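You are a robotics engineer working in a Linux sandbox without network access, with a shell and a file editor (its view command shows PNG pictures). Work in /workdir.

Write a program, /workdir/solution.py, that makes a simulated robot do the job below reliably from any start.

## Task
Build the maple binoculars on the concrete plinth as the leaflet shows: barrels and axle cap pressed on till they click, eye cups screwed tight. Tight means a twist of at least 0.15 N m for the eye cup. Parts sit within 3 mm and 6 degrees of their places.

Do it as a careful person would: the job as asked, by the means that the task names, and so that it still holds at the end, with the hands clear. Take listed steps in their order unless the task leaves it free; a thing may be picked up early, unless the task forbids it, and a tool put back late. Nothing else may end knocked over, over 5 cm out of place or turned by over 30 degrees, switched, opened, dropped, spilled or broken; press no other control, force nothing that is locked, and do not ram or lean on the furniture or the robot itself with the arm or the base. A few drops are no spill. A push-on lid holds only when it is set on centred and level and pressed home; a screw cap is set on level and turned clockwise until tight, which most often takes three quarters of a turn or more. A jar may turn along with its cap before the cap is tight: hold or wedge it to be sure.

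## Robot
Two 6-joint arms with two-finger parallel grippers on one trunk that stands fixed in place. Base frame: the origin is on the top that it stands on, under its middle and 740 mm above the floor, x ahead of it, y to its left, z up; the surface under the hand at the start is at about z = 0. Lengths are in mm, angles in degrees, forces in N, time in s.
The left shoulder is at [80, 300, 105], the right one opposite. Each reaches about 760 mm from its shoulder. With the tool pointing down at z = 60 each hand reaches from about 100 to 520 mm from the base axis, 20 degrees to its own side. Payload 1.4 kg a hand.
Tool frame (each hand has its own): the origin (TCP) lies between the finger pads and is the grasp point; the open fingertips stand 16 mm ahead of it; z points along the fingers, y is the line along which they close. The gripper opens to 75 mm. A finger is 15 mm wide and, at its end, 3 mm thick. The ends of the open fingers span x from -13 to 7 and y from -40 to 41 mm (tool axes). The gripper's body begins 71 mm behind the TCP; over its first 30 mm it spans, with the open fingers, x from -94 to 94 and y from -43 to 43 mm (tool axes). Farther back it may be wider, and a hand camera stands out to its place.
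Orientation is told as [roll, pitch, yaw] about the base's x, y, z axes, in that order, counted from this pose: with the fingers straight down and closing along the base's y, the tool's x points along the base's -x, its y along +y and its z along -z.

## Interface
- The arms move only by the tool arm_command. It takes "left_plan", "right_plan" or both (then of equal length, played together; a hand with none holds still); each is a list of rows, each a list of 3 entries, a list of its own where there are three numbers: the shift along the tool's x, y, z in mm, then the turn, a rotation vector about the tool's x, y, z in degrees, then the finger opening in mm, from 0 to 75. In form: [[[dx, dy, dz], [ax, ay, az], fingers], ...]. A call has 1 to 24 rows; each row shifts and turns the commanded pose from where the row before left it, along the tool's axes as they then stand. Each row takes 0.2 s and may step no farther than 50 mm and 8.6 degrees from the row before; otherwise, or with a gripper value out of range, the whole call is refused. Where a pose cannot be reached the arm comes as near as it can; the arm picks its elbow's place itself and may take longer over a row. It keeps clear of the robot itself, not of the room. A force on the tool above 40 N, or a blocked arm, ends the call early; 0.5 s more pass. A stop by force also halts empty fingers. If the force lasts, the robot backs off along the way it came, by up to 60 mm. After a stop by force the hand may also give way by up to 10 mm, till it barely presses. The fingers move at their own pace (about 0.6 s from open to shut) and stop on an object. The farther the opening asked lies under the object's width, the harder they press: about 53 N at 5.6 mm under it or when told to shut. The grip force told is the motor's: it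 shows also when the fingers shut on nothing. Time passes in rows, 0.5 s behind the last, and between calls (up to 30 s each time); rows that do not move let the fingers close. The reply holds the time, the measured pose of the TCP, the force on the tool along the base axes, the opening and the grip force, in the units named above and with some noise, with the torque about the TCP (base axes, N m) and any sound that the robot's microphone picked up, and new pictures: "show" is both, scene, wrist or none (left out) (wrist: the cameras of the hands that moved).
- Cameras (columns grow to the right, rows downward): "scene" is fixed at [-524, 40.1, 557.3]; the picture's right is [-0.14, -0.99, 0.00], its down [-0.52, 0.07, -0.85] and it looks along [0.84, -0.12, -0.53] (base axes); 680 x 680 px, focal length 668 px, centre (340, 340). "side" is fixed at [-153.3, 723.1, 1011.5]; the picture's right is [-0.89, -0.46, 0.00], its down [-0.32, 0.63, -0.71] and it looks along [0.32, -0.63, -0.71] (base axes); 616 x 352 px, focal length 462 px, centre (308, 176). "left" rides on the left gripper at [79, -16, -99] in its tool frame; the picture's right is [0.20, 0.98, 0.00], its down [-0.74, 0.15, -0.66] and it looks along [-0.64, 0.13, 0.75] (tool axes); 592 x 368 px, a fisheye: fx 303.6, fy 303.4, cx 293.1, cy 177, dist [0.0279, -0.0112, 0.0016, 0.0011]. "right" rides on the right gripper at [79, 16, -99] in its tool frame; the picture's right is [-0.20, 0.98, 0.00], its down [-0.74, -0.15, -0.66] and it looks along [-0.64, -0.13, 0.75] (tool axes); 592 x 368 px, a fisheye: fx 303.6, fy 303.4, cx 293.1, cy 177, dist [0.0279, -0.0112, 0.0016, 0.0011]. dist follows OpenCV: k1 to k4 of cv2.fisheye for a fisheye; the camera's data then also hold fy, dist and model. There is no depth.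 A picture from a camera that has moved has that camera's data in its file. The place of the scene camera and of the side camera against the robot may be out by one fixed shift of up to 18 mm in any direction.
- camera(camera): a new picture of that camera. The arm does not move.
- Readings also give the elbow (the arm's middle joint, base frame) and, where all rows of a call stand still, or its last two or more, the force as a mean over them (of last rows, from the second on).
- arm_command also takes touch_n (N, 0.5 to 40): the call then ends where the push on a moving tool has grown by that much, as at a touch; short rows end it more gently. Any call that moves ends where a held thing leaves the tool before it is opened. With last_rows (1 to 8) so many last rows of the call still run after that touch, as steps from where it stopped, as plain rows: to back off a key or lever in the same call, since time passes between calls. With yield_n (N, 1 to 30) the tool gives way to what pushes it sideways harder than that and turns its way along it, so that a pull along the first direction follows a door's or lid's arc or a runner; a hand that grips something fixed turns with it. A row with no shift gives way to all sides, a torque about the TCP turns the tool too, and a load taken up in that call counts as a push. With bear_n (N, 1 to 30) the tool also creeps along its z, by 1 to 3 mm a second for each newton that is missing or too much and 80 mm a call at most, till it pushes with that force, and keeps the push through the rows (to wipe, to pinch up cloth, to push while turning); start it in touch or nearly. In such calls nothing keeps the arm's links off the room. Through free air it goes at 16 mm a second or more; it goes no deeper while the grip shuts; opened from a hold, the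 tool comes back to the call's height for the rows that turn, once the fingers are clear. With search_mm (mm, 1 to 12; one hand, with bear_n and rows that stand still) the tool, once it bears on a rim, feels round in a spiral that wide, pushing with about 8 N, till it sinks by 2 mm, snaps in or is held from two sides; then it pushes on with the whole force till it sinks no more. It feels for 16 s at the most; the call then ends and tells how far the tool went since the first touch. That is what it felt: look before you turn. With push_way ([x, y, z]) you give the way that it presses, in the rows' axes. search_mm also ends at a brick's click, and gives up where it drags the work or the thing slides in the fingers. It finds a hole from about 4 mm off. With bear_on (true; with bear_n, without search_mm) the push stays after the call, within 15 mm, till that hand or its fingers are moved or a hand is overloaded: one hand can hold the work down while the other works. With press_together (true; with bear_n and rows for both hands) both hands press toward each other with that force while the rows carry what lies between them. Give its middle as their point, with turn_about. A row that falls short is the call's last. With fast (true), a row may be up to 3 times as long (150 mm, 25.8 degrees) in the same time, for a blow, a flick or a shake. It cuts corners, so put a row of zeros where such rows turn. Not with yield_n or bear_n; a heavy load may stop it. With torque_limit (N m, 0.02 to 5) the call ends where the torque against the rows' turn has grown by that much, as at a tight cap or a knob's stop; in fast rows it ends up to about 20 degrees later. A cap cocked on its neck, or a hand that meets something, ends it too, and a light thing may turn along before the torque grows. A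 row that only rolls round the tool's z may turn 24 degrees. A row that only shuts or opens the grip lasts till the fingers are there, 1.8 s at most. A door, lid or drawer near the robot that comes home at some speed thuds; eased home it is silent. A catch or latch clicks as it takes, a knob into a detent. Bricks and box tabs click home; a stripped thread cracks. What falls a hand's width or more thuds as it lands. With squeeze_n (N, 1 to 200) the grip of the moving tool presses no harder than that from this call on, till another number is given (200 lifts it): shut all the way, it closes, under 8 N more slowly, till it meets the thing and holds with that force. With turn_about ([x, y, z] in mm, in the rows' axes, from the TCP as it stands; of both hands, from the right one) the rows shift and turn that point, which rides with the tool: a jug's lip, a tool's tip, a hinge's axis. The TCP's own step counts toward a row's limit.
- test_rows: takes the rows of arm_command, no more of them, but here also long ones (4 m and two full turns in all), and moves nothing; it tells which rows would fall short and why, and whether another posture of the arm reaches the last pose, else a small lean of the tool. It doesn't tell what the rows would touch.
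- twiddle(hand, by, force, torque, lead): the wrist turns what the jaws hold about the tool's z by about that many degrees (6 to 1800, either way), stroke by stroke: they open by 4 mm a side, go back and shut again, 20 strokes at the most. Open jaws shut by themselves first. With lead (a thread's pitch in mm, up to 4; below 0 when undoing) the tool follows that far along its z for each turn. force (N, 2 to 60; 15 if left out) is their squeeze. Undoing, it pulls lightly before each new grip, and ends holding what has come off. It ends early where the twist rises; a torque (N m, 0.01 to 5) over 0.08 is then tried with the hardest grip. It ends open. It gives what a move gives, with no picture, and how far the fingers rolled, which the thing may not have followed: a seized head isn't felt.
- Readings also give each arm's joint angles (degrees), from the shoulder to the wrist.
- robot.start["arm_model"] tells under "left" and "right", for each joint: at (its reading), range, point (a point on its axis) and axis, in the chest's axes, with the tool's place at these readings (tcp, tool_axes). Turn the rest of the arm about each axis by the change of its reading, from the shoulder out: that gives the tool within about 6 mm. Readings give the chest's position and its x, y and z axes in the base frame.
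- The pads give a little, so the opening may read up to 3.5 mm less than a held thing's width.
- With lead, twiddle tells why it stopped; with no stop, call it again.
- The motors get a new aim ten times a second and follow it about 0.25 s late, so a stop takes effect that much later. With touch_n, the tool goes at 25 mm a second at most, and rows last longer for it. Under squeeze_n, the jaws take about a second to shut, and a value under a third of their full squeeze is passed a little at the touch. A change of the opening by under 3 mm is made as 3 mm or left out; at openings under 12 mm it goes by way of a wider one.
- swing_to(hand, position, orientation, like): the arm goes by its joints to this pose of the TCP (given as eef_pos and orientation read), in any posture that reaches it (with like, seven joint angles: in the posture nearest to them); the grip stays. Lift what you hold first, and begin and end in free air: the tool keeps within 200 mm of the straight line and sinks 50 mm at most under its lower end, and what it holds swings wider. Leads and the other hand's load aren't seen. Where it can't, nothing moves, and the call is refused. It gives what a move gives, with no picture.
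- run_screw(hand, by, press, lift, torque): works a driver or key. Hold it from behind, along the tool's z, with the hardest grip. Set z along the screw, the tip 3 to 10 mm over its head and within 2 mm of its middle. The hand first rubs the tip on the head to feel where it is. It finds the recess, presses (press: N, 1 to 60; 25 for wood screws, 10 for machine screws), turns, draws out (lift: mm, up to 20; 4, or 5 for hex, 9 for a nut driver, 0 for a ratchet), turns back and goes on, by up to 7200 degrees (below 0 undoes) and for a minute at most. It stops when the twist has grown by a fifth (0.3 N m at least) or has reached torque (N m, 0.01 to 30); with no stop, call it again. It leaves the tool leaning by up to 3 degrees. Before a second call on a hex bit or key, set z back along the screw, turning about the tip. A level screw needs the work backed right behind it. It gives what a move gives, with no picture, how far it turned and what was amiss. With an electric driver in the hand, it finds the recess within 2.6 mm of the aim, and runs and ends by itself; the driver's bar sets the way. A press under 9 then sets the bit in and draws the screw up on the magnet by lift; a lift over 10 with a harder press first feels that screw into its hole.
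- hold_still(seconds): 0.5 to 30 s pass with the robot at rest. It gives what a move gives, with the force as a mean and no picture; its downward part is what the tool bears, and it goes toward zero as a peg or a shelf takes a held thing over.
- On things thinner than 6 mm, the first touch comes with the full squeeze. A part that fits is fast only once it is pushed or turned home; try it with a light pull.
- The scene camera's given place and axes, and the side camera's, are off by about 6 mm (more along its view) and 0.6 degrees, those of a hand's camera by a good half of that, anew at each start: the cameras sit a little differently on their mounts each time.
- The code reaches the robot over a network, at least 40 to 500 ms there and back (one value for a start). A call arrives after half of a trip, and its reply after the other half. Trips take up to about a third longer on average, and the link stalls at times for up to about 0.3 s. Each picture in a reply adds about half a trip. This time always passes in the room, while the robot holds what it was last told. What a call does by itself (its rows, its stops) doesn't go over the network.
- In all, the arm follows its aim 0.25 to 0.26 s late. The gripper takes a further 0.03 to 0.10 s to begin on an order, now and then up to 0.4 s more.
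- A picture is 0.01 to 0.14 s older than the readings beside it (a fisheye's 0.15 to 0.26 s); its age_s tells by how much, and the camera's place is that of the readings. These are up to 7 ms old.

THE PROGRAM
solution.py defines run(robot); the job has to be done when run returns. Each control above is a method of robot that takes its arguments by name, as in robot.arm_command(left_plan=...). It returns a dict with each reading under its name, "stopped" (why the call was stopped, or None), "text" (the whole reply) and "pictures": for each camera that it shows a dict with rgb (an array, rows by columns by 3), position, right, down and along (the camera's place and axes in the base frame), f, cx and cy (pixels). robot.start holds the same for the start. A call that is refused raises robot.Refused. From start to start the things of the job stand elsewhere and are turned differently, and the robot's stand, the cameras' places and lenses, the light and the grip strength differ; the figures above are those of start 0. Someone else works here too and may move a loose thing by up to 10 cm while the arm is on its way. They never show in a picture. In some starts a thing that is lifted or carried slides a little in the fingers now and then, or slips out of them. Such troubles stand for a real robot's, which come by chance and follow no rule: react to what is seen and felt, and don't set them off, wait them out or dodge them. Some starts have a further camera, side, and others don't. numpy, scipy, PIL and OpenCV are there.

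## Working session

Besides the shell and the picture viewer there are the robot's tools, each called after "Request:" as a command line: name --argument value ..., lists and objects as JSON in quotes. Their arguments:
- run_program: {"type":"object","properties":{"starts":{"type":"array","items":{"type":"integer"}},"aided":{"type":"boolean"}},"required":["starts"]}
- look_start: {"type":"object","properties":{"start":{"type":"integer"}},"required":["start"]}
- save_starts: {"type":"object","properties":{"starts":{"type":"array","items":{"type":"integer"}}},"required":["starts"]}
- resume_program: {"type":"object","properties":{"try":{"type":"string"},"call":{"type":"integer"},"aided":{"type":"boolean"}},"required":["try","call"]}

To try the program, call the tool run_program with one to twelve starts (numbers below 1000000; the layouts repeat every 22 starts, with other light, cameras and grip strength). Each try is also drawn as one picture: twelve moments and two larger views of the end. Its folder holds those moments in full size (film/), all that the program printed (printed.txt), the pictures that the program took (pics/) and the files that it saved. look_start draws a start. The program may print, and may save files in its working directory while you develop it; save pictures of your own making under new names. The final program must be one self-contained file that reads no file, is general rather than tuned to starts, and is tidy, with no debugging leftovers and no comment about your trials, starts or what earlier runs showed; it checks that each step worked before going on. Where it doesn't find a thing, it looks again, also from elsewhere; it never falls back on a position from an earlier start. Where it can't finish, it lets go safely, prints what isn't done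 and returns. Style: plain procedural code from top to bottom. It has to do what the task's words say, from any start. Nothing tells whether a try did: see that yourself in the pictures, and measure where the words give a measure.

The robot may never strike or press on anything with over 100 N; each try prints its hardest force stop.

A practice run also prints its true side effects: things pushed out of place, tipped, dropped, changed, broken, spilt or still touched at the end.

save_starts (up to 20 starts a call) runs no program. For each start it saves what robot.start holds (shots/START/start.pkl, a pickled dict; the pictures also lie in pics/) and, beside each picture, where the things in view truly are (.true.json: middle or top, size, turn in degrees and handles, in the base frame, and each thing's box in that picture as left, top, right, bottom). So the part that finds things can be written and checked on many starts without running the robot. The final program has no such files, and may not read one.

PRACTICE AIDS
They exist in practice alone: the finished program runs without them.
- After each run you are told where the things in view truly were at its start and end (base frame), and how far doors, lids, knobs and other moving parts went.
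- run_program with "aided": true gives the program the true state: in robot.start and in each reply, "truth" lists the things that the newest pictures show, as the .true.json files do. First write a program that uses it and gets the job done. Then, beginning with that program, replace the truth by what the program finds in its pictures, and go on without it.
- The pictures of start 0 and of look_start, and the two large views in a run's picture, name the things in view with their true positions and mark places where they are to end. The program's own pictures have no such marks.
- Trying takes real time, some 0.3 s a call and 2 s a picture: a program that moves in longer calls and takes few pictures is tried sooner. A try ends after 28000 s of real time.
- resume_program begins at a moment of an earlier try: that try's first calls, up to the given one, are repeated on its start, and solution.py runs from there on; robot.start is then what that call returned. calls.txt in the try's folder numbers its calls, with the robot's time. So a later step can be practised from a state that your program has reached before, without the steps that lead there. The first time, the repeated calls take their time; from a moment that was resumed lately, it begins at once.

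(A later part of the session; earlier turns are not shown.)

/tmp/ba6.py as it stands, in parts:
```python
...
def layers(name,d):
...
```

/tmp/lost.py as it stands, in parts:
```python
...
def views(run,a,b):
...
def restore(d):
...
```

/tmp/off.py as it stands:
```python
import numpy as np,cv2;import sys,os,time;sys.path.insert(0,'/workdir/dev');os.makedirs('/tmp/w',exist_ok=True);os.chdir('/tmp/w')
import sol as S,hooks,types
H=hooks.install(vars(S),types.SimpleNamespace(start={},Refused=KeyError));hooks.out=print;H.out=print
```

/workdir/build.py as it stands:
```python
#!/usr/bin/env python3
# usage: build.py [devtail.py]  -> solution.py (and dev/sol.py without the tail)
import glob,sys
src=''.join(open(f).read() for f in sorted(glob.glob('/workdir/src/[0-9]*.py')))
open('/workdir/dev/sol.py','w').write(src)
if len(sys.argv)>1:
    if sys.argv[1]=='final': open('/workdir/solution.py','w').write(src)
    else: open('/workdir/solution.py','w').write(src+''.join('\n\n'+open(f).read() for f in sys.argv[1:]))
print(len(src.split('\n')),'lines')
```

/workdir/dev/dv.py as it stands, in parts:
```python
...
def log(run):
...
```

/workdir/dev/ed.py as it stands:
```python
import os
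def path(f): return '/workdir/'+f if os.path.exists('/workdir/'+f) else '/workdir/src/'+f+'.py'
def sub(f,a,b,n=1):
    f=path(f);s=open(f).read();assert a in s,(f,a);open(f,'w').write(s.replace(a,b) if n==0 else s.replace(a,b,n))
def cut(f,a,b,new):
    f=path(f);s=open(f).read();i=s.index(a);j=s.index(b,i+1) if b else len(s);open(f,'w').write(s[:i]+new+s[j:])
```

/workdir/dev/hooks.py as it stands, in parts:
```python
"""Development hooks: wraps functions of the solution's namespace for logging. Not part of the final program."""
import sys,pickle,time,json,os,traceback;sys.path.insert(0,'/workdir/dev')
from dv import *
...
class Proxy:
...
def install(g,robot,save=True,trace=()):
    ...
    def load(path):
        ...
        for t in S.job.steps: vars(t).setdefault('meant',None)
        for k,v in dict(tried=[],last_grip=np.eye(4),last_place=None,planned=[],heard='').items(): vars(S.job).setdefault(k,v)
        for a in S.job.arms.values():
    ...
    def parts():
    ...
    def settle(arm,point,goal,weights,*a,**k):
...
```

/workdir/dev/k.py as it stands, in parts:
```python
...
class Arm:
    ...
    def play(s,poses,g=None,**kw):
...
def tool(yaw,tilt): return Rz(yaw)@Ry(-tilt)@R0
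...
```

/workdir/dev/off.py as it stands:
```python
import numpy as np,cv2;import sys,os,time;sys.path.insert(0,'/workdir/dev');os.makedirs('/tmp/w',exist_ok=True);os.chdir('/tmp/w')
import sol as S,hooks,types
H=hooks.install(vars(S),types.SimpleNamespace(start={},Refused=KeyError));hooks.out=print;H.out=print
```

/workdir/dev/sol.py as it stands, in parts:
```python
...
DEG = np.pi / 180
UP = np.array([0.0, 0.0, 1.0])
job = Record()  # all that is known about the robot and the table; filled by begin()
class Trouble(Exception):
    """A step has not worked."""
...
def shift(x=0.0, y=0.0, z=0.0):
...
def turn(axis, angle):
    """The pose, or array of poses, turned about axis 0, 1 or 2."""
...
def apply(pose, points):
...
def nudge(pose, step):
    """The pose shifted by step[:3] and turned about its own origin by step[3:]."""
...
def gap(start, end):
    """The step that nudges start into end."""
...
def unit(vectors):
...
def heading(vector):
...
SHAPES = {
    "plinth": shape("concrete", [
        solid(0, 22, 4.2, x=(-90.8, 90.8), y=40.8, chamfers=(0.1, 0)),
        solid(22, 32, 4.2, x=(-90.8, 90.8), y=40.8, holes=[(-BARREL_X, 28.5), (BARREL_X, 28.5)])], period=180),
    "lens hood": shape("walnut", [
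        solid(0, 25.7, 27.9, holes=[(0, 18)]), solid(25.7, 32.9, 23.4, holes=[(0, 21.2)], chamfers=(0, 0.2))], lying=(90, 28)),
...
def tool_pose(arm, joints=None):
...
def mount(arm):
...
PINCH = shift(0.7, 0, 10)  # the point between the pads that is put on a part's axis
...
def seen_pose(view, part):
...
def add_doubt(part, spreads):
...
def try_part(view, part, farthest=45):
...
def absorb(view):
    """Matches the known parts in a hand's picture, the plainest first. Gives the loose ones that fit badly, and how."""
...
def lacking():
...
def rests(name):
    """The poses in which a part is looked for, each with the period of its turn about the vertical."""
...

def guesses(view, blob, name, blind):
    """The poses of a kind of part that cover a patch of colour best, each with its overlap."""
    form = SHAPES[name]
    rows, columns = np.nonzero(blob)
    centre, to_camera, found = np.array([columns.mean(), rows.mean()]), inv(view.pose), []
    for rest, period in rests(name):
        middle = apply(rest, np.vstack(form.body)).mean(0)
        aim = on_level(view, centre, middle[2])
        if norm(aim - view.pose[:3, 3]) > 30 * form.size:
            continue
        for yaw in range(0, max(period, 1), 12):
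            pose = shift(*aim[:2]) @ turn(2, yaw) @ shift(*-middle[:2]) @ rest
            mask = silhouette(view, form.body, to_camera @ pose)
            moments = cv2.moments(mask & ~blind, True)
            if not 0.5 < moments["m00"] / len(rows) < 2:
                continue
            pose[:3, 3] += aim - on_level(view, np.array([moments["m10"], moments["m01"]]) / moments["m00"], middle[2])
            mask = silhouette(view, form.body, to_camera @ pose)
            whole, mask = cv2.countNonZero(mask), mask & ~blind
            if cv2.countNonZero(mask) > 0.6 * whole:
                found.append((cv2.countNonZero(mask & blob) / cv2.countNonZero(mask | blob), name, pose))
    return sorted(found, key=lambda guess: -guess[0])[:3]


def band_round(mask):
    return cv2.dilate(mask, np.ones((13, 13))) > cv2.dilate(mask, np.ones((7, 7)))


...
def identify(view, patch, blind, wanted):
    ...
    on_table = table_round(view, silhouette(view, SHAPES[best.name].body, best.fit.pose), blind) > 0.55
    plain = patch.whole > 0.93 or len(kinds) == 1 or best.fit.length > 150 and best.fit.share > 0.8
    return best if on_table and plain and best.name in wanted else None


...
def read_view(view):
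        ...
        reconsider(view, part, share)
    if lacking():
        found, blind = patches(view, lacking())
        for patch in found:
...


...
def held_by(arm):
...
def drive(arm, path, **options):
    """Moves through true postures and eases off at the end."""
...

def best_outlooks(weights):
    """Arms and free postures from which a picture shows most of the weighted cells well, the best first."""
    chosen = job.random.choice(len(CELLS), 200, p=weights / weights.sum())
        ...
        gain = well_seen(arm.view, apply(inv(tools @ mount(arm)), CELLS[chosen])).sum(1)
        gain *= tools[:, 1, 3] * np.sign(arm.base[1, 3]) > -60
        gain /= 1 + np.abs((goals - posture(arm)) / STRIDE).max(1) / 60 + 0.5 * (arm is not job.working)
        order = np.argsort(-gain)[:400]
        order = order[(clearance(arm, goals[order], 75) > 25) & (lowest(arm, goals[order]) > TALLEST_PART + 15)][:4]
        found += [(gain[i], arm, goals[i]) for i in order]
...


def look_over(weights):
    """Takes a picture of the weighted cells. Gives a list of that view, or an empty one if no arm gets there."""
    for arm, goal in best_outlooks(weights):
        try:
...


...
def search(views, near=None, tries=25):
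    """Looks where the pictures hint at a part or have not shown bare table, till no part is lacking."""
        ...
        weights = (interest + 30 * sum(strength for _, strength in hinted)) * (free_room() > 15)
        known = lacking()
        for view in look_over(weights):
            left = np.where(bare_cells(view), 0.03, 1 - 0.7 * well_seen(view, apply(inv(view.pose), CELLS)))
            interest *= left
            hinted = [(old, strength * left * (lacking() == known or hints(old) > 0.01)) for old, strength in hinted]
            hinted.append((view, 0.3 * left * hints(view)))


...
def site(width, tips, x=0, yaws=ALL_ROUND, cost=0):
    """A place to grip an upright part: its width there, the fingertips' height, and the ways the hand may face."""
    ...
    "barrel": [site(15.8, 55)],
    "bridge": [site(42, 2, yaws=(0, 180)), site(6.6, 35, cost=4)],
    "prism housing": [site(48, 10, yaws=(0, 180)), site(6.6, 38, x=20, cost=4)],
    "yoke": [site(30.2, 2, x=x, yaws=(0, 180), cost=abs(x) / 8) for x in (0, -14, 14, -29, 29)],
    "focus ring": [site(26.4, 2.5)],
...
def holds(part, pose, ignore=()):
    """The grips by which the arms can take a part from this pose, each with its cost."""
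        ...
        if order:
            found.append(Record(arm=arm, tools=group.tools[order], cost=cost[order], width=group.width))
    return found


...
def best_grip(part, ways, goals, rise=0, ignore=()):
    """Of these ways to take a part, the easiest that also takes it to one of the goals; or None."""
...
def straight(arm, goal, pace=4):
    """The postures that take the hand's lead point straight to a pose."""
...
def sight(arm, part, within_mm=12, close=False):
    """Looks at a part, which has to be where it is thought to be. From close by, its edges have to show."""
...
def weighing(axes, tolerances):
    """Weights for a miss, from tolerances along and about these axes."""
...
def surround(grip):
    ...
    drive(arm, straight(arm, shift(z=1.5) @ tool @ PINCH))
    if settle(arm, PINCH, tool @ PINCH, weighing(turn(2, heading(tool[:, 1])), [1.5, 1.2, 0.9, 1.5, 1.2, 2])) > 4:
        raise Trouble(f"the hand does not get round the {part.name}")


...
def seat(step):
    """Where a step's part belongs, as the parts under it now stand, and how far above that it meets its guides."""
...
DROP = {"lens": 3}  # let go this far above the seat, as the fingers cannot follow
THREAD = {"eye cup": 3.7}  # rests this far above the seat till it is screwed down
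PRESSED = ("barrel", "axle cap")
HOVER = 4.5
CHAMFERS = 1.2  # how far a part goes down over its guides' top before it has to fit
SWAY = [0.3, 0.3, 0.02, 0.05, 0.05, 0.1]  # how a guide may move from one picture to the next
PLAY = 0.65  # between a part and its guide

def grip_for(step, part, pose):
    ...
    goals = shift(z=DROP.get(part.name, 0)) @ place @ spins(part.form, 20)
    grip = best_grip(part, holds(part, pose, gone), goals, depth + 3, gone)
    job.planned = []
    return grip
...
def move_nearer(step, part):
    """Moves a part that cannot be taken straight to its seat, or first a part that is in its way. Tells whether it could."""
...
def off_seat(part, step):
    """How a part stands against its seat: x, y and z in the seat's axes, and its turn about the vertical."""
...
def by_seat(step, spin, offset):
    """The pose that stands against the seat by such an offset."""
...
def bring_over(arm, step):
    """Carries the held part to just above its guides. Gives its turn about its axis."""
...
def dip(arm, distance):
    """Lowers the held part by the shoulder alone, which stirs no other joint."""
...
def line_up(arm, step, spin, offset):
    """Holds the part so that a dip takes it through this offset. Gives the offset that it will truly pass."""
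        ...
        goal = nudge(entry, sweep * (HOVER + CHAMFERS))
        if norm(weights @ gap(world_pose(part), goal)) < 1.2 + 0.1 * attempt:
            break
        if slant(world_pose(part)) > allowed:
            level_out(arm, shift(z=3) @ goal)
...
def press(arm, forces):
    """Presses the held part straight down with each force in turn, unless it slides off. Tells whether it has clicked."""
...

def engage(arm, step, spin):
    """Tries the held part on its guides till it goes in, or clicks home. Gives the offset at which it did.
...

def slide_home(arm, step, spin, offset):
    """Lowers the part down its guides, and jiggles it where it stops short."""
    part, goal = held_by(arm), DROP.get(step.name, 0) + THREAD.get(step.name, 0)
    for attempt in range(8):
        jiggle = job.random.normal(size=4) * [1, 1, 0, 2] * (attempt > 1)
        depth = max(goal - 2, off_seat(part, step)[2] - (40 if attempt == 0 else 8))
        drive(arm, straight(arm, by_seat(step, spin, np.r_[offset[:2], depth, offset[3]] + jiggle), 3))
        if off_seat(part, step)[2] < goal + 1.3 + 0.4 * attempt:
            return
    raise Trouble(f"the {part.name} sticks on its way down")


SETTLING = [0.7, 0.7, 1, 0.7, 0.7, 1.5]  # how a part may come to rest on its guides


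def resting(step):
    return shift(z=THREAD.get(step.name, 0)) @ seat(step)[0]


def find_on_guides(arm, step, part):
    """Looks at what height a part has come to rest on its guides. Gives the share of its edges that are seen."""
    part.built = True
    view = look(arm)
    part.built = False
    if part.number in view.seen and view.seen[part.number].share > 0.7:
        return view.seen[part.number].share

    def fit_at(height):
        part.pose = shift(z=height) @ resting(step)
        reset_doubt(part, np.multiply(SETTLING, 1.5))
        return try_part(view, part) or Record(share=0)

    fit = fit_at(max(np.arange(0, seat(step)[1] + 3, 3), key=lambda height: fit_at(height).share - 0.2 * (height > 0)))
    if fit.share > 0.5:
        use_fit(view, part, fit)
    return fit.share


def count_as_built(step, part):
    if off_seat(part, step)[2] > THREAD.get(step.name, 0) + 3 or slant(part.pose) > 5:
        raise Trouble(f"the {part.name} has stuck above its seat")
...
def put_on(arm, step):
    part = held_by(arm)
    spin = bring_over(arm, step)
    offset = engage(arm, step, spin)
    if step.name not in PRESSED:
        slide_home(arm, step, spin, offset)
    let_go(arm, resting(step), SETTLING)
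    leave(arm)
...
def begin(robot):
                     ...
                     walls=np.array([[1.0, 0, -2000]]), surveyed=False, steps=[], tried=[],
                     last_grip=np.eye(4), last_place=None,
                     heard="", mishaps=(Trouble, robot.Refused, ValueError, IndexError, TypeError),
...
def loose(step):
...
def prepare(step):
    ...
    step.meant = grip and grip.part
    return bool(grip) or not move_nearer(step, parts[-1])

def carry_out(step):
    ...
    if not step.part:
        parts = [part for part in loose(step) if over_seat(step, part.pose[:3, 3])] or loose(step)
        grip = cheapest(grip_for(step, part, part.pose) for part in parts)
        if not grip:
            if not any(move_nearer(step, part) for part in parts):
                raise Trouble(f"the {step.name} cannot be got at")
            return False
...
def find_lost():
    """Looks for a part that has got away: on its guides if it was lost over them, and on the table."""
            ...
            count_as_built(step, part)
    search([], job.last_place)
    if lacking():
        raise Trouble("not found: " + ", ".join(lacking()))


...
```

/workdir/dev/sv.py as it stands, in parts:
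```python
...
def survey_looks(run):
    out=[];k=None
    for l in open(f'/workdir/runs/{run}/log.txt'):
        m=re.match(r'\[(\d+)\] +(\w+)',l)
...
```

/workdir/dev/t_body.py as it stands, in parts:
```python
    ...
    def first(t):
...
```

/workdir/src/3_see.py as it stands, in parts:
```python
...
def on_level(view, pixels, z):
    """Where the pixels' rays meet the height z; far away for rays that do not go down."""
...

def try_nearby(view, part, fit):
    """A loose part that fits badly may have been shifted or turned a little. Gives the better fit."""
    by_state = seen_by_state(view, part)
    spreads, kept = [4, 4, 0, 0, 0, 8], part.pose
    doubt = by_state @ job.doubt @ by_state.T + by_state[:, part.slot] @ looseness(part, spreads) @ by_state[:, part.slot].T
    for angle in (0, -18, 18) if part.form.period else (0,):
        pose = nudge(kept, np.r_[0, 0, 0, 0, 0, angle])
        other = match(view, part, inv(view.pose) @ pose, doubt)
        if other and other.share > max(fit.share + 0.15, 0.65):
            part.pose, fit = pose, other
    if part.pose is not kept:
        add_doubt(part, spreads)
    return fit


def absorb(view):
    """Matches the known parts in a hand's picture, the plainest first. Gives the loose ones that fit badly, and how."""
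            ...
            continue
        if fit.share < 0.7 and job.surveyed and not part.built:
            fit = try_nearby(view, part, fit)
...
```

```bash
cd /workdir; cat > /tmp/l4.py <<'E'
__name__='x';exec(open('/tmp/lost.py').read())
import re
np.set_printoptions(precision=1,suppress=True,linewidth=200)
for run in sys.argv[1:]:
    L=open(f'/workdir/runs/{run}/log.txt').read().split('\n')
    for f in sorted(glob.glob(f'/workdir/runs/{run}/st/*engage*')):
        n0=int(f.split('/')[-1][:4]);H.load(run+'/st/%04d_engage'%n0)
        i=next(i for i,l in enumerate(L) if l.startswith('[%d]'%n0) and ' engage ' in l and '->' not in l);j=next(j for j in range(i+1,len(L)) if 'engage ->' in L[j] or 'PRINT' in L[j] or j==len(L)-1)
        pecks=[int(l[1:l.index(']')]) for l in L[i:j] if 'PECK' in l];bias='BIAS' in L[i-1] or 'FALL' in L[i-1]
        if not pecks: continue
        step=next(s for s in S.job.steps if not s.part);gs=[(g.part.number,x,z) for g,x,z in step.guides]
        n,d=list(views(run,n0,pecks[0]))[-1];v,rgb=restore(d);S.absorb(v);t='';big=0
        for k,x,z in gs:
            h=next(p for p in S.job.parts if p.number==k);f0=v.seen.get(k) or S.try_part(v,h)
            keep=S.job.doubt.copy();S.add_doubt(h,[1.5,1.5,.1,.3,.3,3]);f1=S.try_part(v,h);S.job.doubt=keep
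            if f0 and f1:
                e=S.apply(f1.pose,np.array([x,0,z]))-S.apply(S.seen_pose(v,h),np.array([x,0,z]));t+=' %.0f->%.0f len %.0f %s'%(100*f0.share,100*f1.share,f1.length,e);big=max(big,f1.share-f0.share,(S.norm(e)>1)*.08)
            else: t+=' none';big=1
        if big>=.08 or len(pecks)>1 and not bias: print(run,n0,step.name,'pecks',len(pecks),'BIAS'*bias,t,flush=True)
E
cd /workdir/runs; a=$(ls -d 038_*); b=$(ls -d 039_*); (python3 /tmp/l4.py $a > /tmp/o1.txt 2>&1 &  python3 /tmp/l4.py $b > /tmp/o2.txt 2>&1; wait); cat /tmp/o1.txt /tmp/o2.txt
```

```text
038_start22 333 barrel pecks 1   72->53 len 66 [-0.2  0.6  0.8]
038_start22 374 barrel pecks 1   72->48 len 54 [0.2 0.8 1.1]
038_start22 411 bridge pecks 1   none none
038_start22 558 yoke pecks 1   none 92->93 len 84 [ 0. -0. -0.]
038_start22 604 focus ring pecks 6   none
038_start22 910 eye cup pecks 1   93->97 len 185 [-0.   0.4  0.9]
038_start24 313 barrel pecks 1   54->83 len 97 [ 0.1 -0.7 -1.1]
038_start24 401 bridge pecks 1   none 91->91 len 68 [ 0.1 -0.  -0. ]
038_start24 478 prism housing pecks 1   none
038_start24 940 eye cup pecks 5   87->83 len 88 [ 0.1  0.  -0.1]
038_start26 253 lens pecks 1   70->52 len 223 [-0.1  0.3  1.3]
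038_start26 322 barrel pecks 1   42->54 len 57 [0.2 0.6 1. ]
038_start26 365 bridge pecks 1   none 53->82 len 31 [-2.7  0.1 -0.3]
038_start26 409 bridge pecks 1   97->97 len 69 [ 0.1 -0.  -0. ] 61->82 len 31 [-3.2 -0.3 -0.8]
038_start26 864 eye cup pecks 3   87->82 len 128 [-0.3  0.1  0.2]
038_start28 108 lens hood pecks 2   96->96 len 655 [ 0. -0. -0.]
038_start28 336 bridge pecks 1   91->91 len 69 [-0.3  0.1  0.1] none
038_start28 372 prism housing pecks 1   none
038_start28 422 prism housing pecks 1   none
038_start28 454 yoke pecks 2   89->90 len 137 [-0.1  0.1  0. ] 89->90 len 166 [ 0.1  0.1 -0. ]
038_start28 812 eye cup pecks 2   83->78 len 118 [1.4 0.2 0.8]
038_start29 262 barrel pecks 1   75->72 len 102 [-0.1  0.7  1.1]
038_start29 409 bridge pecks 1   85->82 len 60 [ 0.1 -0.4 -0.9] 82->86 len 48 [-0.   0.   0.1]
038_start29 469 bridge pecks 1   none 94->94 len 153 [0.1 0.  0. ]
038_start29 971 eye cup pecks 1   71->83 len 100 [ 0.1 -0.  -0.1]
038_start30 308 barrel pecks 1   62->79 len 96 [-0.  -0.7 -1.1]
038_start30 397 bridge pecks 1   100->65 len 27 [-4.9  0.1 -0.2] 82->85 len 64 [ 0.2 -0.1  0.1]
038_start30 526 yoke pecks 2   93->95 len 85 [0.1 0.  0.2] 96->96 len 217 [ 0.   0.1 -0.4]
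038_start33 329 barrel pecks 1   65->50 len 61 [0.2 0.9 1.2]
038_start33 370 barrel pecks 1   66->66 len 76 [-0.4  0.9  1.3]
038_start33 407 bridge pecks 1   none 26->77 len 26 [-2.5 -0.6 -1.1]
038_start34 319 barrel pecks 1   65->55 len 62 [0.3 0.9 1.3]
038_start34 380 barrel pecks 1   40->50 len 47 [-0.5  0.8  1. ]
038_start35 305 barrel pecks 1   51->73 len 84 [-0.  -0.8 -1.3]
038_start35 348 bridge pecks 1   87->87 len 72 [-0.   0.1 -0.1] none
038_start35 386 prism housing pecks 1   69->77 len 155 [ 0.7 -0.1  0.1]
038_start36 264 barrel pecks 1   73->56 len 63 [0.1 0.7 1. ]
038_start36 295 barrel pecks 1   66->59 len 63 [0.2 0.6 1.1]
038_start36 330 bridge pecks 1   92->92 len 66 [0. 0. 0.] 65->76 len 25 [-0.1 -0.1 -0.2]
038_start38 260 barrel pecks 1   68->53 len 54 [-0.6  1.1  1.7]
038_start38 306 barrel pecks 1   38->80 len 97 [ 0.  -0.7 -1.1]
038_start38 348 bridge pecks 1   77->77 len 69 [0.  0.1 0.1] 76->56 len 23 [-2.8 -0.6 -1.4]
038_start38 402 bridge pecks 1   84->92 len 83 [-0.1  0.1  0.3] none
038_start38 442 prism housing pecks 2   96->96 len 126 [-0.  -0.2 -0.5]
038_start38 497 prism housing pecks 1   84->49 len 23 [-2.4  1.1  1.2]
038_start38 532 yoke pecks 1   73->79 len 44 [0.  0.7 2.6] 90->95 len 89 [ 1.  -0.2 -0.2]
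038_start38 567 focus ring pecks 1   73->77 len 107 [-0.  -0.1 -1.1]
038_start38 671 long eyepiece pecks 2   89->93 len 189 [-0.  0.  0.]
038_start38 957 eye cup pecks 1   82->96 len 154 [-0.3  0.1  1. ]
038_start41 215 lens pecks 1   65->47 len 177 [0.3 1.5 0.6]
038_start41 246 barrel pecks 1   60->69 len 86 [-0.   0.1 -0.1]
038_start41 387 bridge pecks 1   89->82 len 61 [-0.2 -0.3 -0.4] 61->57 len 24 [-3.8  0.6  0.5]
038_start41 445 prism housing pecks 1   75->77 len 146 [-1.1  0.1  0.1]
039_start20 240 barrel pecks 1   70->55 len 64 [-0.3  0.7  1. ]
039_start20 271 barrel pecks 1   60->59 len 70 [0.3 0.7 1.1]
039_start20 327 bridge pecks 1   77->63 len 79 [-0.1  2.5  3.1] 65->56 len 18 [-4.6 -0.1 -0.3]
039_start20 413 prism housing pecks 1   68->38 len 21 [-2.7  0.8  1.3]
039_start20 442 yoke pecks 1   98->98 len 270 [-0.1  0.1 -0.3] 83->94 len 173 [-0.1 -0.4  0.7]
039_start21 117 lens hood pecks 7   88->88 len 875 [ 0.1  0.1 -0.1]
039_start21 345 lens hood pecks 5   95->96 len 594 [-0.1  0.1 -0. ]
039_start21 547 barrel pecks 1   67->69 len 85 [0.2 0.8 1.1]
039_start21 625 bridge pecks 1 BIAS  none 94->82 len 32 [-2.5  0.3  0.1]
039_start21 819 focus ring pecks 2 BIAS  80->81 len 132 [ 0.2 -0.6 -1.3]
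039_start21 1705 eye cup pecks 5   84->79 len 134 [-0.1  0.1  0.2]
039_start22 325 barrel pecks 1   76->60 len 71 [-0.2  0.8  1.1]
039_start22 363 barrel pecks 1   79->62 len 76 [-0.   0.7  0.9]
039_start22 420 bridge pecks 3 BIAS  86->86 len 64 [ 0.2 -0.   0. ] none
039_start22 530 prism housing pecks 1   64->38 len 24 [-4.5  2.6  3. ]
039_start22 569 yoke pecks 1   none 92->91 len 87 [-0.3 -0.   0.1]
039_start22 619 focus ring pecks 1   none
039_start22 1017 eye cup pecks 3   91->94 len 120 [-1.   0.   0.3]
039_start23 226 lens pecks 2 BIAS  72->53 len 251 [0.1 0.3 1. ]
039_start23 357 bridge pecks 1   none none
039_start23 424 prism housing pecks 1   none
039_start23 702 long eyepiece pecks 1   76->87 len 163 [ 0.4 -0.1 -0. ]
039_start23 970 eye cup pecks 7 BIAS  68->73 len 124 [1.  0.2 0.8]
039_start23 1345 eye cup pecks 7   72->72 len 114 [-0. -0. -0.]
039_start24 1049 barrel pecks 1   83->70 len 78 [0.4 0.8 1.2]
039_start24 1081 barrel pecks 1   79->63 len 72 [-0.   0.8  1.2]
039_start24 1136 bridge pecks 1   98->97 len 146 [-0.1  0.  -0. ] 90->51 len 21 [ 0.3 -0.4 -0.9]
039_start24 1166 prism housing pecks 1   79->39 len 14 [-1.4  1.   2. ]
039_start24 1460 long eyepiece pecks 6 BIAS  76->86 len 217 [-1.  -0.3 -0.6]
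039_start24 1648 short eyepiece pecks 7   71->87 len 145 [-1.6 -0.1 -0.4]
039_start25 591 barrel pecks 1   68->62 len 72 [0.1 0.6 1.1]
039_start25 631 bridge pecks 1   none 100->100 len 81 [ 0. -0.  0.]
039_start25 739 prism housing pecks 1   84->57 len 28 [-0.1 -1.5 -1.3]
039_start25 834 yoke pecks 1   84->83 len 149 [ 0.3 -0.3 -0. ] none
039_start25 908 yoke pecks 1   89->86 len 145 [-1.2  0.2  0.4] none
039_start25 1289 eye cup pecks 3   90->93 len 108 [-0.1 -0.1 -0.4]
039_start27 200 lens hood pecks 3   95->95 len 737 [ 0.  0. -0.]
039_start27 328 barrel pecks 1   66->61 len 65 [0.1 0.9 1.2]
039_start27 358 barrel pecks 1   63->85 len 105 [-0.2 -0.8 -1.3]
039_start27 400 bridge pecks 2   95->90 len 43 [ 0.1 -0.  -0.1] 91->58 len 61 [-1.1  2.4  3.7]
039_start31 149 lens hood pecks 3   99->99 len 476 [ 0. -0.  0.]
039_start31 300 barrel pecks 1   72->48 len 57 [-0.1  0.7  1. ]
039_start31 373 bridge pecks 2   none 100->92 len 69 [-0. -0.  0.]
039_start31 574 yoke pecks 6 BIAS  81->83 len 169 [ 0.1  0.1 -0.4] 78->88 len 109 [ 0.1 -0.1 -0.2]
039_start31 1117 axle cap pecks 1   77->86 len 120 [-0.2 -0.  -0.1]
039_start32 348 bridge pecks 1   90->77 len 30 [-3.5  0.1 -0.1] 97->91 len 61 [-0.  -0.1  0.2]
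039_start32 383 prism housing pecks 1   96->48 len 27 [-1.7 -1.3 -2.3]
039_start32 422 prism housing pecks 4 BIAS  80->94 len 34 [0.2 0.4 1. ]
039_start32 499 yoke pecks 1   95->95 len 87 [-0.1  0.  -0. ] none
039_start37 296 barrel pecks 1   42->60 len 74 [0.  0.3 0.3]
039_start37 328 barrel pecks 1   71->69 len 89 [0.1 0.7 0.8]
039_start37 525 focus ring pecks 2   98->98 len 107 [-0.1 -0.1 -0.3]
039_start37 1133 eye cup pecks 3   85->87 len 146 [-0.4  0.4  0.6]
039_start39 1237 eye cup pecks 1   86->88 len 136 [-1.2 -0.4 -0.9]
039_start40 253 barrel pecks 1   73->61 len 78 [-0.2  0.8  1. ]
039_start40 287 barrel pecks 1   76->51 len 58 [0.3 0.9 1.4]
039_start40 323 bridge pecks 1   none 85->88 len 63 [0.1 0.  0.2]
039_start40 776 axle cap pecks 1 BIAS  83->87 len 116 [-0.1 -0.4 -0.9]
```

```bash
cd /workdir; cat > /tmp/e.py <<'E'
import sys;sys.path.insert(0,'/workdir/dev')
from ed import *
# 1 guesses per rest
cut('4_find','def guesses(','def band_round','''def guesses(view, blob, name, blind):
    """For each way that a kind of part may rest, the poses that cover a patch of colour best, with their overlaps."""
    form = SHAPES[name]
    rows, columns = np.nonzero(blob)
    centre, to_camera, best = np.array([columns.mean(), rows.mean()]), inv(view.pose), []
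    for rest, period in rests(name):
        middle = apply(rest, np.vstack(form.body)).mean(0)
        aim, found = on_level(view, centre, middle[2]), []
        if norm(aim - view.pose[:3, 3]) > 30 * form.size:
            continue
        for yaw in range(0, max(period, 1), 12):
            pose = shift(*aim[:2]) @ turn(2, yaw) @ shift(*-middle[:2]) @ rest
            mask = silhouette(view, form.body, to_camera @ pose)
            moments = cv2.moments(mask & ~blind, True)
            if not 0.5 < moments["m00"] / len(rows) < 2:
                continue
            pose[:3, 3] += aim - on_level(view, np.array([moments["m10"], moments["m01"]]) / moments["m00"], middle[2])
            mask = silhouette(view, form.body, to_camera @ pose)
            whole, mask = cv2.countNonZero(mask), mask & ~blind
            if cv2.countNonZero(mask) > 0.6 * whole:
                found.append((cv2.countNonZero(mask & blob) / cv2.countNonZero(mask | blob), name, pose))
        best += sorted(found, key=lambda guess: -guess[0])[:3]
    return best


''')
# 2
sub('4_find','''    plain = patch.whole > 0.93 or len(kinds) == 1 or best.fit.length > 150 and best.fit.share > 0.8
''','''    last = job.surveyed and set(kinds) & set(lacking()) == {best.name}
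    plain = patch.whole > 0.93 or len(kinds) == 1 or best.fit.share > 0.8 and (best.fit.length > 150 or last and patch.whole > 0.7)
''')
# 3
sub('6_survey','''def best_outlooks(weights):
    """Arms and free postures from which a picture shows most of the weighted cells well, the best first."""''','''def best_outlooks(weights, views):
    """Arms and free postures, away from these views, from which a picture shows most of the weighted cells well."""''')
sub('6_survey','''        gain *= tools[:, 1, 3] * np.sign(arm.base[1, 3]) > -60
''','''        gain *= tools[:, 1, 3] * np.sign(arm.base[1, 3]) > -60
        for view in views:
            gain *= 1 - 0.7 * np.exp(-(norm((tools @ mount(arm) - view.pose)[:, :3, 3], axis=1) / 60) ** 2)
''')
sub('6_survey','''def look_over(weights):
    """Takes a picture of the weighted cells. Gives a list of that view, or an empty one if no arm gets there."""
    for arm, goal in best_outlooks(weights):''','''def look_over(weights, views=()):
    """Takes a new picture of the weighted cells. Gives a list of that view, or an empty one if no arm gets there."""
    for arm, goal in best_outlooks(weights, views):''')
sub('6_survey','for view in look_over(weights):','for view in look_over(weights, [old for old, _ in hinted]):')
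sub('6_survey','''        known = lacking()
''','''        sought = lacking()
''')
sub('6_survey','lacking() == known or','lacking() == sought or')
# 4
sub('9_run','''    search([], job.last_place)
    if lacking():
        raise Trouble("not found: " + ", ".join(lacking()))
''','''    search([], job.last_place)
    job.missed = lacking()
''')
sub('9_run','''            if lacking():
                find_lost()''','''            if lacking() and lacking() != job.missed:
                find_lost()''')
sub('9_run','last_grip=np.eye(4), last_place=None,','last_grip=np.eye(4), last_place=None, missed=[],')
sub('9_run','return bool(grip) or not move_nearer(step, parts[-1])','return bool(grip) or not parts or not move_nearer(step, parts[-1])')
sub('9_run','''] or loose(step)
''','''] or loose(step)
        if not parts:
            job.missed = []
            raise Trouble(f"the {step.name} is not to be found")
''')
sub('dev/hooks.py',"planned=[],heard='')","planned=[],heard='',missed=[])")
# 5, 6
sub('8_build','PLAY = 0.65  # between a part and its guide','PLAY = 0.8  # between a part and its guide\nENTERED = 1.8  # a part that has gone this far below the top of its guides is on them')
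sub('8_build','''        if norm(weights @ gap(world_pose(part), goal)) < 1.2 + 0.1 * attempt:
            break
''','''        miss = gap(world_pose(part), goal)
        if norm(weights @ miss) < 1.2 + 0.1 * attempt or attempt > 1 and norm(miss[:2]) > 5:
            break
''')
cut('8_build','def engage(','SETTLING =','''def slide_home(arm, step, spin, offset):
    """Lowers the part down its guides, and jiggles it where it stops short. Tells whether it is on them at all."""
    part, goal = held_by(arm), DROP.get(step.name, 0) + THREAD.get(step.name, 0)
    mouth = seat(step)[1] - ENTERED
    for attempt in range(8):
        jiggle = job.random.normal(size=4) * [1, 1, 0, 2] * (attempt > 1)
        depth = max(goal - 2, off_seat(part, step)[2] - (40 if attempt == 0 else 8))
        drive(arm, straight(arm, by_seat(step, spin, np.r_[offset[:2], depth, offset[3]] + jiggle), 3))
        if off_seat(part, step)[2] < min(goal + 1.3 + 0.4 * attempt, mouth):
            return True
    if off_seat(part, step)[2] < mouth - 2:
        raise Trouble(f"the {part.name} sticks on its way down")
    return False


def engage(arm, step, spin):
    """Tries the held part on its guides till it slides down them, or clicks home.

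    A picture leaves the part's place in doubt, most of all along the line of sight. That doubt is kept as a cloud
    of possible errors, which each blocked try thins out by where and how high it was blocked.
    """
    part = held_by(arm)
    place, depth = seat(step)
    sight_line = unit(place[:3, 3] + depth * UP - (tool_pose(arm) @ mount(arm))[:3, 3]) @ place[:3, :3]
    errors = job.random.normal(size=(2000, 4)) * [0.35, 0.35, 0.7, 0.3]
    errors[::3] *= [3.5, 3.5, 1.5, 2.5]
    errors += np.outer(job.random.standard_t(4, 2000), np.r_[sight_line, 0])
    belief = np.ones(len(errors))
    span = part.form.layers[0].x1 * (len(step.guides) > 1)

    def fits(offsets):
        miss = offsets[..., None, :] + errors
        return 1 / (1 + (np.hypot(miss[..., 0], np.abs(miss[..., 1]) + span * DEG * np.abs(miss[..., 3])) / PLAY) ** 6)

    def height():
        return off_seat(part, step)[2] - depth

    for _ in range(12):
        options = -errors[job.random.choice(len(errors), 150, p=belief / belief.sum())] * [1, 1, 0, span > 0]
        wanted = options[np.argmax(fits(options) @ belief)] + [0, 0, depth - CHAMFERS, 0]
        offset = line_up(arm, step, spin, wanted)
        if step.name in PRESSED and norm((offset - wanted)[:2]) > 1.5:
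            continue
        dip(arm, max(height(), 0) + 5)
        blocked_at = height()
        if step.name in PRESSED:
            if press(arm, (10, 17, 23, 29, 35)):
                return
        else:
            if height() > -3:
                press(arm, (4,))
            if min(blocked_at, height()) < -ENTERED and slide_home(arm, step, spin, wanted):
                return
        belief *= (1.04 - fits(offset)) * (0.1 + np.exp(-0.5 * (blocked_at + errors[:, 2]) ** 2))
        dip(arm, min(height(), 0) - HOVER - 1.5)
    raise Trouble(f"the {part.name} does not go on")


''')
sub('8_build','''    spin = bring_over(arm, step)
    offset = engage(arm, step, spin)
    if step.name not in PRESSED:
        slide_home(arm, step, spin, offset)
''','''    engage(arm, step, bring_over(arm, step))
''')
# 7
sub('7_hand','''    if settle(arm, PINCH, tool @ PINCH, weighing(turn(2, heading(tool[:, 1])), [1.5, 1.2, 0.9, 1.5, 1.2, 2])) > 4:''','''    leeway = np.interp((tool @ PINCH)[2, 3], [11, 15], [1, 1.8])  # in height, which is less close to the table
    if settle(arm, PINCH, tool @ PINCH, weighing(turn(2, heading(tool[:, 1])), [1.5, 1.2, leeway, 1.5, 1.2, 2])) > 4:''')
sub('7_hand','site(42, 2, yaws','site(42, 2.5, yaws');sub('7_hand','site(30.2, 2, x=x','site(30.2, 2.5, x=x')
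# 8
sub('7_hand','cost=cost[order], width=group.width))','tilts=group.tilts[order], cost=cost[order], width=group.width))')
sub('8_build','''    grip = best_grip(part, holds(part, pose, gone), goals, depth + 3, gone)
''','''    ways = holds(part, pose, gone)
    for way in ways:
        way.cost += np.maximum(way.tilts - 30, 0) / 3  # the flatter the hand, the less its camera tells of rims
    grip = best_grip(part, ways, goals, depth + 3, gone)
''')
# 9
cut('3_see','def try_nearby(','def absorb','''def try_nearby(view, part, fit):
    """A part that fits badly may have been shifted or turned a little, a built one within its play. Gives the better fit."""
    by_state, kept = seen_by_state(view, part), part.pose
    spreads, share, length = ([1.5, 1.5, 0, 0.3, 0.3, 3], 0.85, 120) if part.built else ([4, 4, 0, 0, 0, 8], 0.65, 0)
    doubt = by_state @ job.doubt @ by_state.T + by_state[:, part.slot] @ looseness(part, spreads) @ by_state[:, part.slot].T
    for angle in (0, -18, 18) if part.form.period and not part.built else (0,):
        pose = nudge(kept, np.r_[0, 0, 0, 0, 0, angle])
        other = match(view, part, inv(view.pose) @ pose, doubt)
        if other and other.share > max(fit.share + 0.15, share) and other.length > length:
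            part.pose, fit = pose, other
    if part.pose is not kept:
        add_doubt(part, spreads)
    return fit


''')
sub('3_see','if fit.share < 0.7 and job.surveyed and not part.built:','if fit.share < 0.75 - 0.05 * (not part.built) and job.surveyed:')
E
python3 /tmp/e.py; sed -i 's/if fit.share < 0.75 - 0.05 \* (not part.built) and job.surveyed:/if fit.share < 0.72 and job.surveyed:/' src/3_see.py; ./build.py; python3 /tmp/l2.py go 2>&1 | cut -c1-220 | head -70
```

```text
2560 lines
707 d 389  | maple area 313 whole 1.00 ['long e 0.52+0.59', 'short  0.72+0.95', 'short L 0.84+0.46', 'short L 0.83+0.51', 'short L 0.83+0.48']
718 d 271  | maple area 591 whole 1.00 ['long e 0.56+0.38', 'short  0.80+0.96', 'short L 0.87+0.34', 'short L 0.86+0.32', 'short L 0.85+0.36']
721 d 233  | maple area 841 whole 1.00 ['long e 0.63+0.34', 'short  0.83+0.85', 'short L 0.86+0.45', 'short L 0.86+0.37', 'short L 0.85+0.41']
723 d 232  | maple area 847 whole 1.00 ['long e 0.63+0.32', 'short  0.84+0.91', 'short L 0.86+0.37', 'short L 0.85+0.41', 'short L 0.85+0.42']
725 d 233  | maple area 837 whole 1.00 ['long e 0.62+0.33', 'short  0.83+0.87', 'short L 0.85+0.38', 'short L 0.85+0.39', 'short L 0.85+0.36']
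727 d 233  | maple area 829 whole 1.00 ['long e 0.62+0.33', 'short  0.83+0.89', 'short L 0.85+0.43', 'short L 0.85+0.43', 'short L 0.85+0.39']
729 d 234  | maple area 824 whole 1.00 ['long e 0.62+0.36', 'short  0.82+0.90', 'short L 0.85+0.44', 'short L 0.85+0.40', 'short L 0.85+0.40']
731 d 233  | maple area 823 whole 1.00 ['long e 0.62+0.36', 'short  0.82+0.90', 'short L 0.85+0.41', 'short L 0.85+0.42', 'short L 0.85+0.42']
734 d 233  | maple area 848 whole 1.00 ['long e 0.63+0.30', 'short  0.84+0.88', 'short L 0.87+0.42', 'short L 0.86+0.35', 'short L 0.86+0.34']
736 d 233  | maple area 835 whole 1.00 ['long e 0.62+0.35', 'short  0.83+0.88', 'short L 0.85+0.30', 'short L 0.85+0.42', 'short L 0.85+0.46']
738 d 234  | maple area 832 whole 1.00 ['long e 0.63+0.35', 'short  0.83+0.90', 'short L 0.85+0.31', 'short L 0.85+0.33', 'short L 0.85+0.37']
740 d 233  | maple area 836 whole 1.00 ['long e 0.62+0.29', 'short  0.83+0.89', 'short L 0.86+0.36', 'short L 0.86+0.35', 'short L 0.86+0.36']
742 d 233  | maple area 830 whole 1.00 ['long e 0.62+0.33', 'short  0.82+0.87', 'short L 0.85+0.37', 'short L 0.85+0.37', 'short L 0.85+0.45']
744 d 233  | maple area 825 whole 1.00 ['long e 0.61+0.38', 'short  0.82+0.87', 'short L 0.85+0.41', 'short L 0.85+0.30', 'short L 0.85+0.40']
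746 d 233  | maple area 836 whole 1.00 ['long e 0.62+0.29', 'short  0.83+0.86', 'short L 0.86+0.35', 'short L 0.86+0.40', 'short L 0.85+0.46']
749 d 233  | maple area 828 whole 1.00 ['long e 0.62+0.34', 'short  0.81+0.90', 'short L 0.85+0.26', 'short L 0.85+0.33', 'short L 0.85+0.38']
751 d 233  | maple area 836 whole 1.00 ['long e 0.62+0.32', 'short  0.83+0.88', 'short L 0.85+0.40', 'short L 0.85+0.38', 'short L 0.85+0.40']
753 d 233  | maple area 838 whole 1.00 ['long e 0.62+0.35', 'short  0.83+0.88', 'short L 0.85+0.36', 'short L 0.85+0.35', 'short L 0.85+0.40']
755 d 233  | maple area 835 whole 1.00 ['long e 0.63+0.35', 'short  0.83+0.89', 'short L 0.86+0.34', 'short L 0.86+0.34', 'short L 0.86+0.32']
757 d 233  | maple area 837 whole 1.00 ['long e 0.62+0.33', 'short  0.83+0.89', 'short L 0.85+0.39', 'short L 0.85+0.36', 'short L 0.85+0.36']
759 d 233  | maple area 839 whole 1.00 ['long e 0.63+0.35', 'short  0.83+0.90', 'short L 0.85+0.37', 'short L 0.85+0.38', 'short L 0.85+0.39']
761 d 233  | maple area 828 whole 1.00 ['long e 0.62+0.37', 'short  0.82+0.90', 'short L 0.85+0.32', 'short L 0.85+0.34', 'short L 0.85+0.33']
764 d 233  | maple area 837 whole 1.00 ['long e 0.62+0.33', 'short  0.83+0.89', 'short L 0.86+0.34', 'short L 0.86+0.36', 'short L 0.85+0.44']
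766 d 242  | maple area 767 whole 1.00 ['long e 0.62+0.33', 'short  0.82+0.91', 'short L 0.85+0.34', 'short L 0.85+0.48', 'short L 0.84+0.32']
1052 d 242  | maple area 788 whole 1.00 ['long e 0.59+0.35', 'short  0.79+0.92', 'short L 0.85+0.40', 'short L 0.85+0.36', 'short L 0.85+0.29']
1055 d 246  | maple area 731 whole 1.00 ['long e 0.59+0.39', 'short  0.79+0.91', 'short L 0.85+0.39', 'short L 0.84+0.29', 'short L 0.84+0.40']
1057 d 221  | maple area 887 whole 1.00 ['long e 0.63+0.36', 'short  0.79+0.92', 'short L 0.85+0.26', 'short L 0.84+0.27', 'short L 0.83+0.27']
1059 d 262  | maple area 592 whole 1.00 ['long e 0.53+0.42', 'short  0.74+0.87', 'short L 0.83+0.34', 'short L 0.83+0.38', 'short L 0.82+0.41']
1062 d 222  | maple area 869 whole 1.00 ['long e 0.61+0.34', 'short  0.78+0.84', 'short L 0.85+0.26', 'short L 0.85+0.25', 'short L 0.84+0.38']
1064 d 245  | maple area 732 whole 1.00 ['long e 0.58+0.38', 'short  0.78+0.95', 'short L 0.84+0.37', 'short L 0.84+0.27', 'short L 0.84+0.27']
1066 d 222  | maple area 871 whole 1.00 ['long e 0.62+0.33', 'short  0.78+0.91', 'short L 0.85+0.22', 'short L 0.84+0.29', 'short L 0.83+0.38']
1068 d 224  | maple area 854 whole 1.00 ['long e 0.62+0.33', 'short  0.78+0.86', 'short L 0.84+0.28', 'short L 0.84+0.23', 'short L 0.83+0.28']
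1071 d 261  | maple area 608 whole 1.00 ['long e 0.54+0.38', 'short  0.75+0.88', 'short L 0.84+0.39', 'short L 0.83+0.39', 'short L 0.83+0.34']
1073 d 225  | maple area 851 whole 1.00 ['long e 0.62+0.33', 'short  0.78+0.92', 'short L 0.83+0.30', 'short L 0.82+0.35', 'short L 0.82+0.27']
1076 d 245  | maple area 743 whole 1.00 ['long e 0.58+0.38', 'short  0.78+0.96', 'short L 0.85+0.37', 'short L 0.85+0.35', 'short L 0.84+0.33']
1078 d 245  | maple area 743 whole 1.00 ['long e 0.58+0.40', 'short  0.79+0.96', 'short L 0.85+0.35', 'short L 0.84+0.39', 'short L 0.84+0.38']
1080 d 245  | maple area 747 whole 1.00 ['long e 0.59+0.33', 'short  0.80+0.93', 'short L 0.86+0.37', 'short L 0.86+0.41', 'short L 0.85+0.42']
1082 d 244  | maple area 739 whole 1.00 ['long e 0.59+0.44', 'short  0.78+0.89', 'short L 0.85+0.33', 'short L 0.85+0.30', 'short L 0.84+0.35']
1084 d 222  | maple area 879 whole 1.00 ['long e 0.63+0.34', 'short  0.79+0.90', 'short L 0.85+0.30', 'short L 0.83+0.21', 'short L 0.83+0.36']
1087 d 245  | maple area 726 whole 1.00 ['long e 0.57+0.38', 'short  0.77+0.92', 'short L 0.84+0.44', 'short L 0.84+0.38', 'short L 0.83+0.32']
1089 d 223  | maple area 880 whole 1.00 ['long e 0.63+0.36', 'short  0.80+0.86', 'short L 0.84+0.35', 'short L 0.83+0.33', 'short L 0.83+0.35']
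1091 d 244  | maple area 748 whole 1.00 ['long e 0.59+0.40', 'short  0.80+0.95', 'short L 0.85+0.34', 'short L 0.85+0.38', 'short L 0.85+0.38']
1093 d 244  | maple area 753 whole 1.00 ['long e 0.59+0.39', 'short  0.80+0.89', 'short L 0.86+0.40', 'short L 0.85+0.40', 'short L 0.85+0.41']
1096 d 223  | maple area 854 whole 1.00 ['long e 0.61+0.36', 'short  0.78+0.85', 'short L 0.85+0.25', 'short L 0.85+0.24', 'short L 0.83+0.34']
1098 d 263  | maple area 589 whole 1.00 ['long e 0.53+0.36', 'short  0.75+0.97', 'short L 0.83+0.27', 'short L 0.83+0.43', 'short L 0.83+0.35']
1100 d 223  | maple area 881 whole 1.00 ['long e 0.63+0.31', 'short  0.80+0.90', 'short L 0.83+0.32', 'short L 0.83+0.38', 'short L 0.83+0.28']
1102 d 243  | maple area 749 whole 1.00 ['long e 0.58+0.40', 'short  0.78+0.93', 'short L 0.85+0.36', 'short L 0.85+0.34', 'short L 0.84+0.41']
1105 d 223  | maple area 865 whole 1.00 ['long e 0.62+0.36', 'short  0.79+0.92', 'short L 0.85+0.20', 'short L 0.84+0.32', 'short L 0.84+0.36']
1107 d 245  | maple area 732 whole 1.00 ['long e 0.57+0.31', 'short  0.79+0.94', 'short L 0.84+0.39', 'short L 0.84+0.39', 'short L 0.84+0.35']
1109 d 253  | maple area 684 whole 1.00 ['long e 0.58+0.39', 'short  0.78+0.92', 'short L 0.84+0.46', 'short L 0.84+0.39', 'short L 0.83+0.42']
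1429 d 383  | black area 24 whole 0.60 []
1536 d 263  | black area 79 whole 0.56 []
1580 d 355 
43 d 267 
50 d 261 
53 d 263 
55 d 263 
57 d 318  | maple area 3706 whole 1.00 ['barrel 0.57+0.18', 'barrelL 0.74+0.26', 'barrelL 0.73+0.22', 'barrelL 0.73+0.26', 'prism  0.91+0.90', 'prism  0.91+0.78', 'prism  0.90+0.91']
68 d 262  | maple area 668 whole 0.86 ['long e 0.57+0.41', 'short  0.85+0.87', 'short L 0.89+0.56', 'short L 0.89+0.50', 'short L 0.85+0.51']
71 d 264  | maple area 665 whole 0.86 ['long e 0.57+0.42', 'short  0.86+0.96', 'short L 0.89+0.51', 'short L 0.88+0.49', 'short L 0.85+0.48']
73 d 263  | maple area 657 whole 0.87 ['long e 0.57+0.38', 'short  0.85+0.90', 'short L 0.88+0.54', 'short L 0.88+0.48', 'short L 0.85+0.41']
75 d 264  | maple area 655 whole 0.88 ['long e 0.57+0.44', 'short  0.85+0.90', 'short L 0.88+0.46', 'short L 0.88+0.44', 'short L 0.85+0.45']
77 d 264  | maple area 660 whole 0.89 ['long e 0.57+0.39', 'short  0.84+0.88', 'short L 0.89+0.45', 'short L 0.89+0.49', 'short L 0.86+0.57']
79 d 264  | maple area 656 whole 0.88 ['long e 0.57+0.32', 'short  0.85+0.80', 'short L 0.88+0.49', 'short L 0.88+0.48', 'short L 0.85+0.48']
81 d 260  | maple area 654 whole 0.87 ['long e 0.55+0.40', 'short  0.84+0.94', 'short L 0.87+0.54', 'short L 0.86+0.49', 'short L 0.84+0.55']
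83 d 261  | maple area 653 whole 0.87 ['long e 0.55+0.37', 'short  0.83+0.94', 'short L 0.87+0.50', 'short L 0.87+0.40', 'short L 0.84+0.46']
86 d 262  | maple area 659 whole 0.89 ['long e 0.56+0.41', 'short  0.83+0.82', 'short L 0.87+0.51', 'short L 0.87+0.45', 'short L 0.84+0.46']
88 d 262  | maple area 652 whole 0.86 ['long e 0.56+0.47', 'short  0.83+0.88', 'short L 0.87+0.54', 'short L 0.87+0.46', 'short L 0.84+0.52']
90 d 262  | maple area 652 whole 0.88 ['long e 0.55+0.38', 'short  0.83+0.85', 'short L 0.88+0.47', 'short L 0.87+0.43', 'short L 0.85+0.43']
92 d 263  | maple area 668 whole 0.86 ['long e 0.57+0.41', 'short  0.85+0.86', 'short L 0.88+0.49', 'short L 0.88+0.55', 'short L 0.85+0.53']
```

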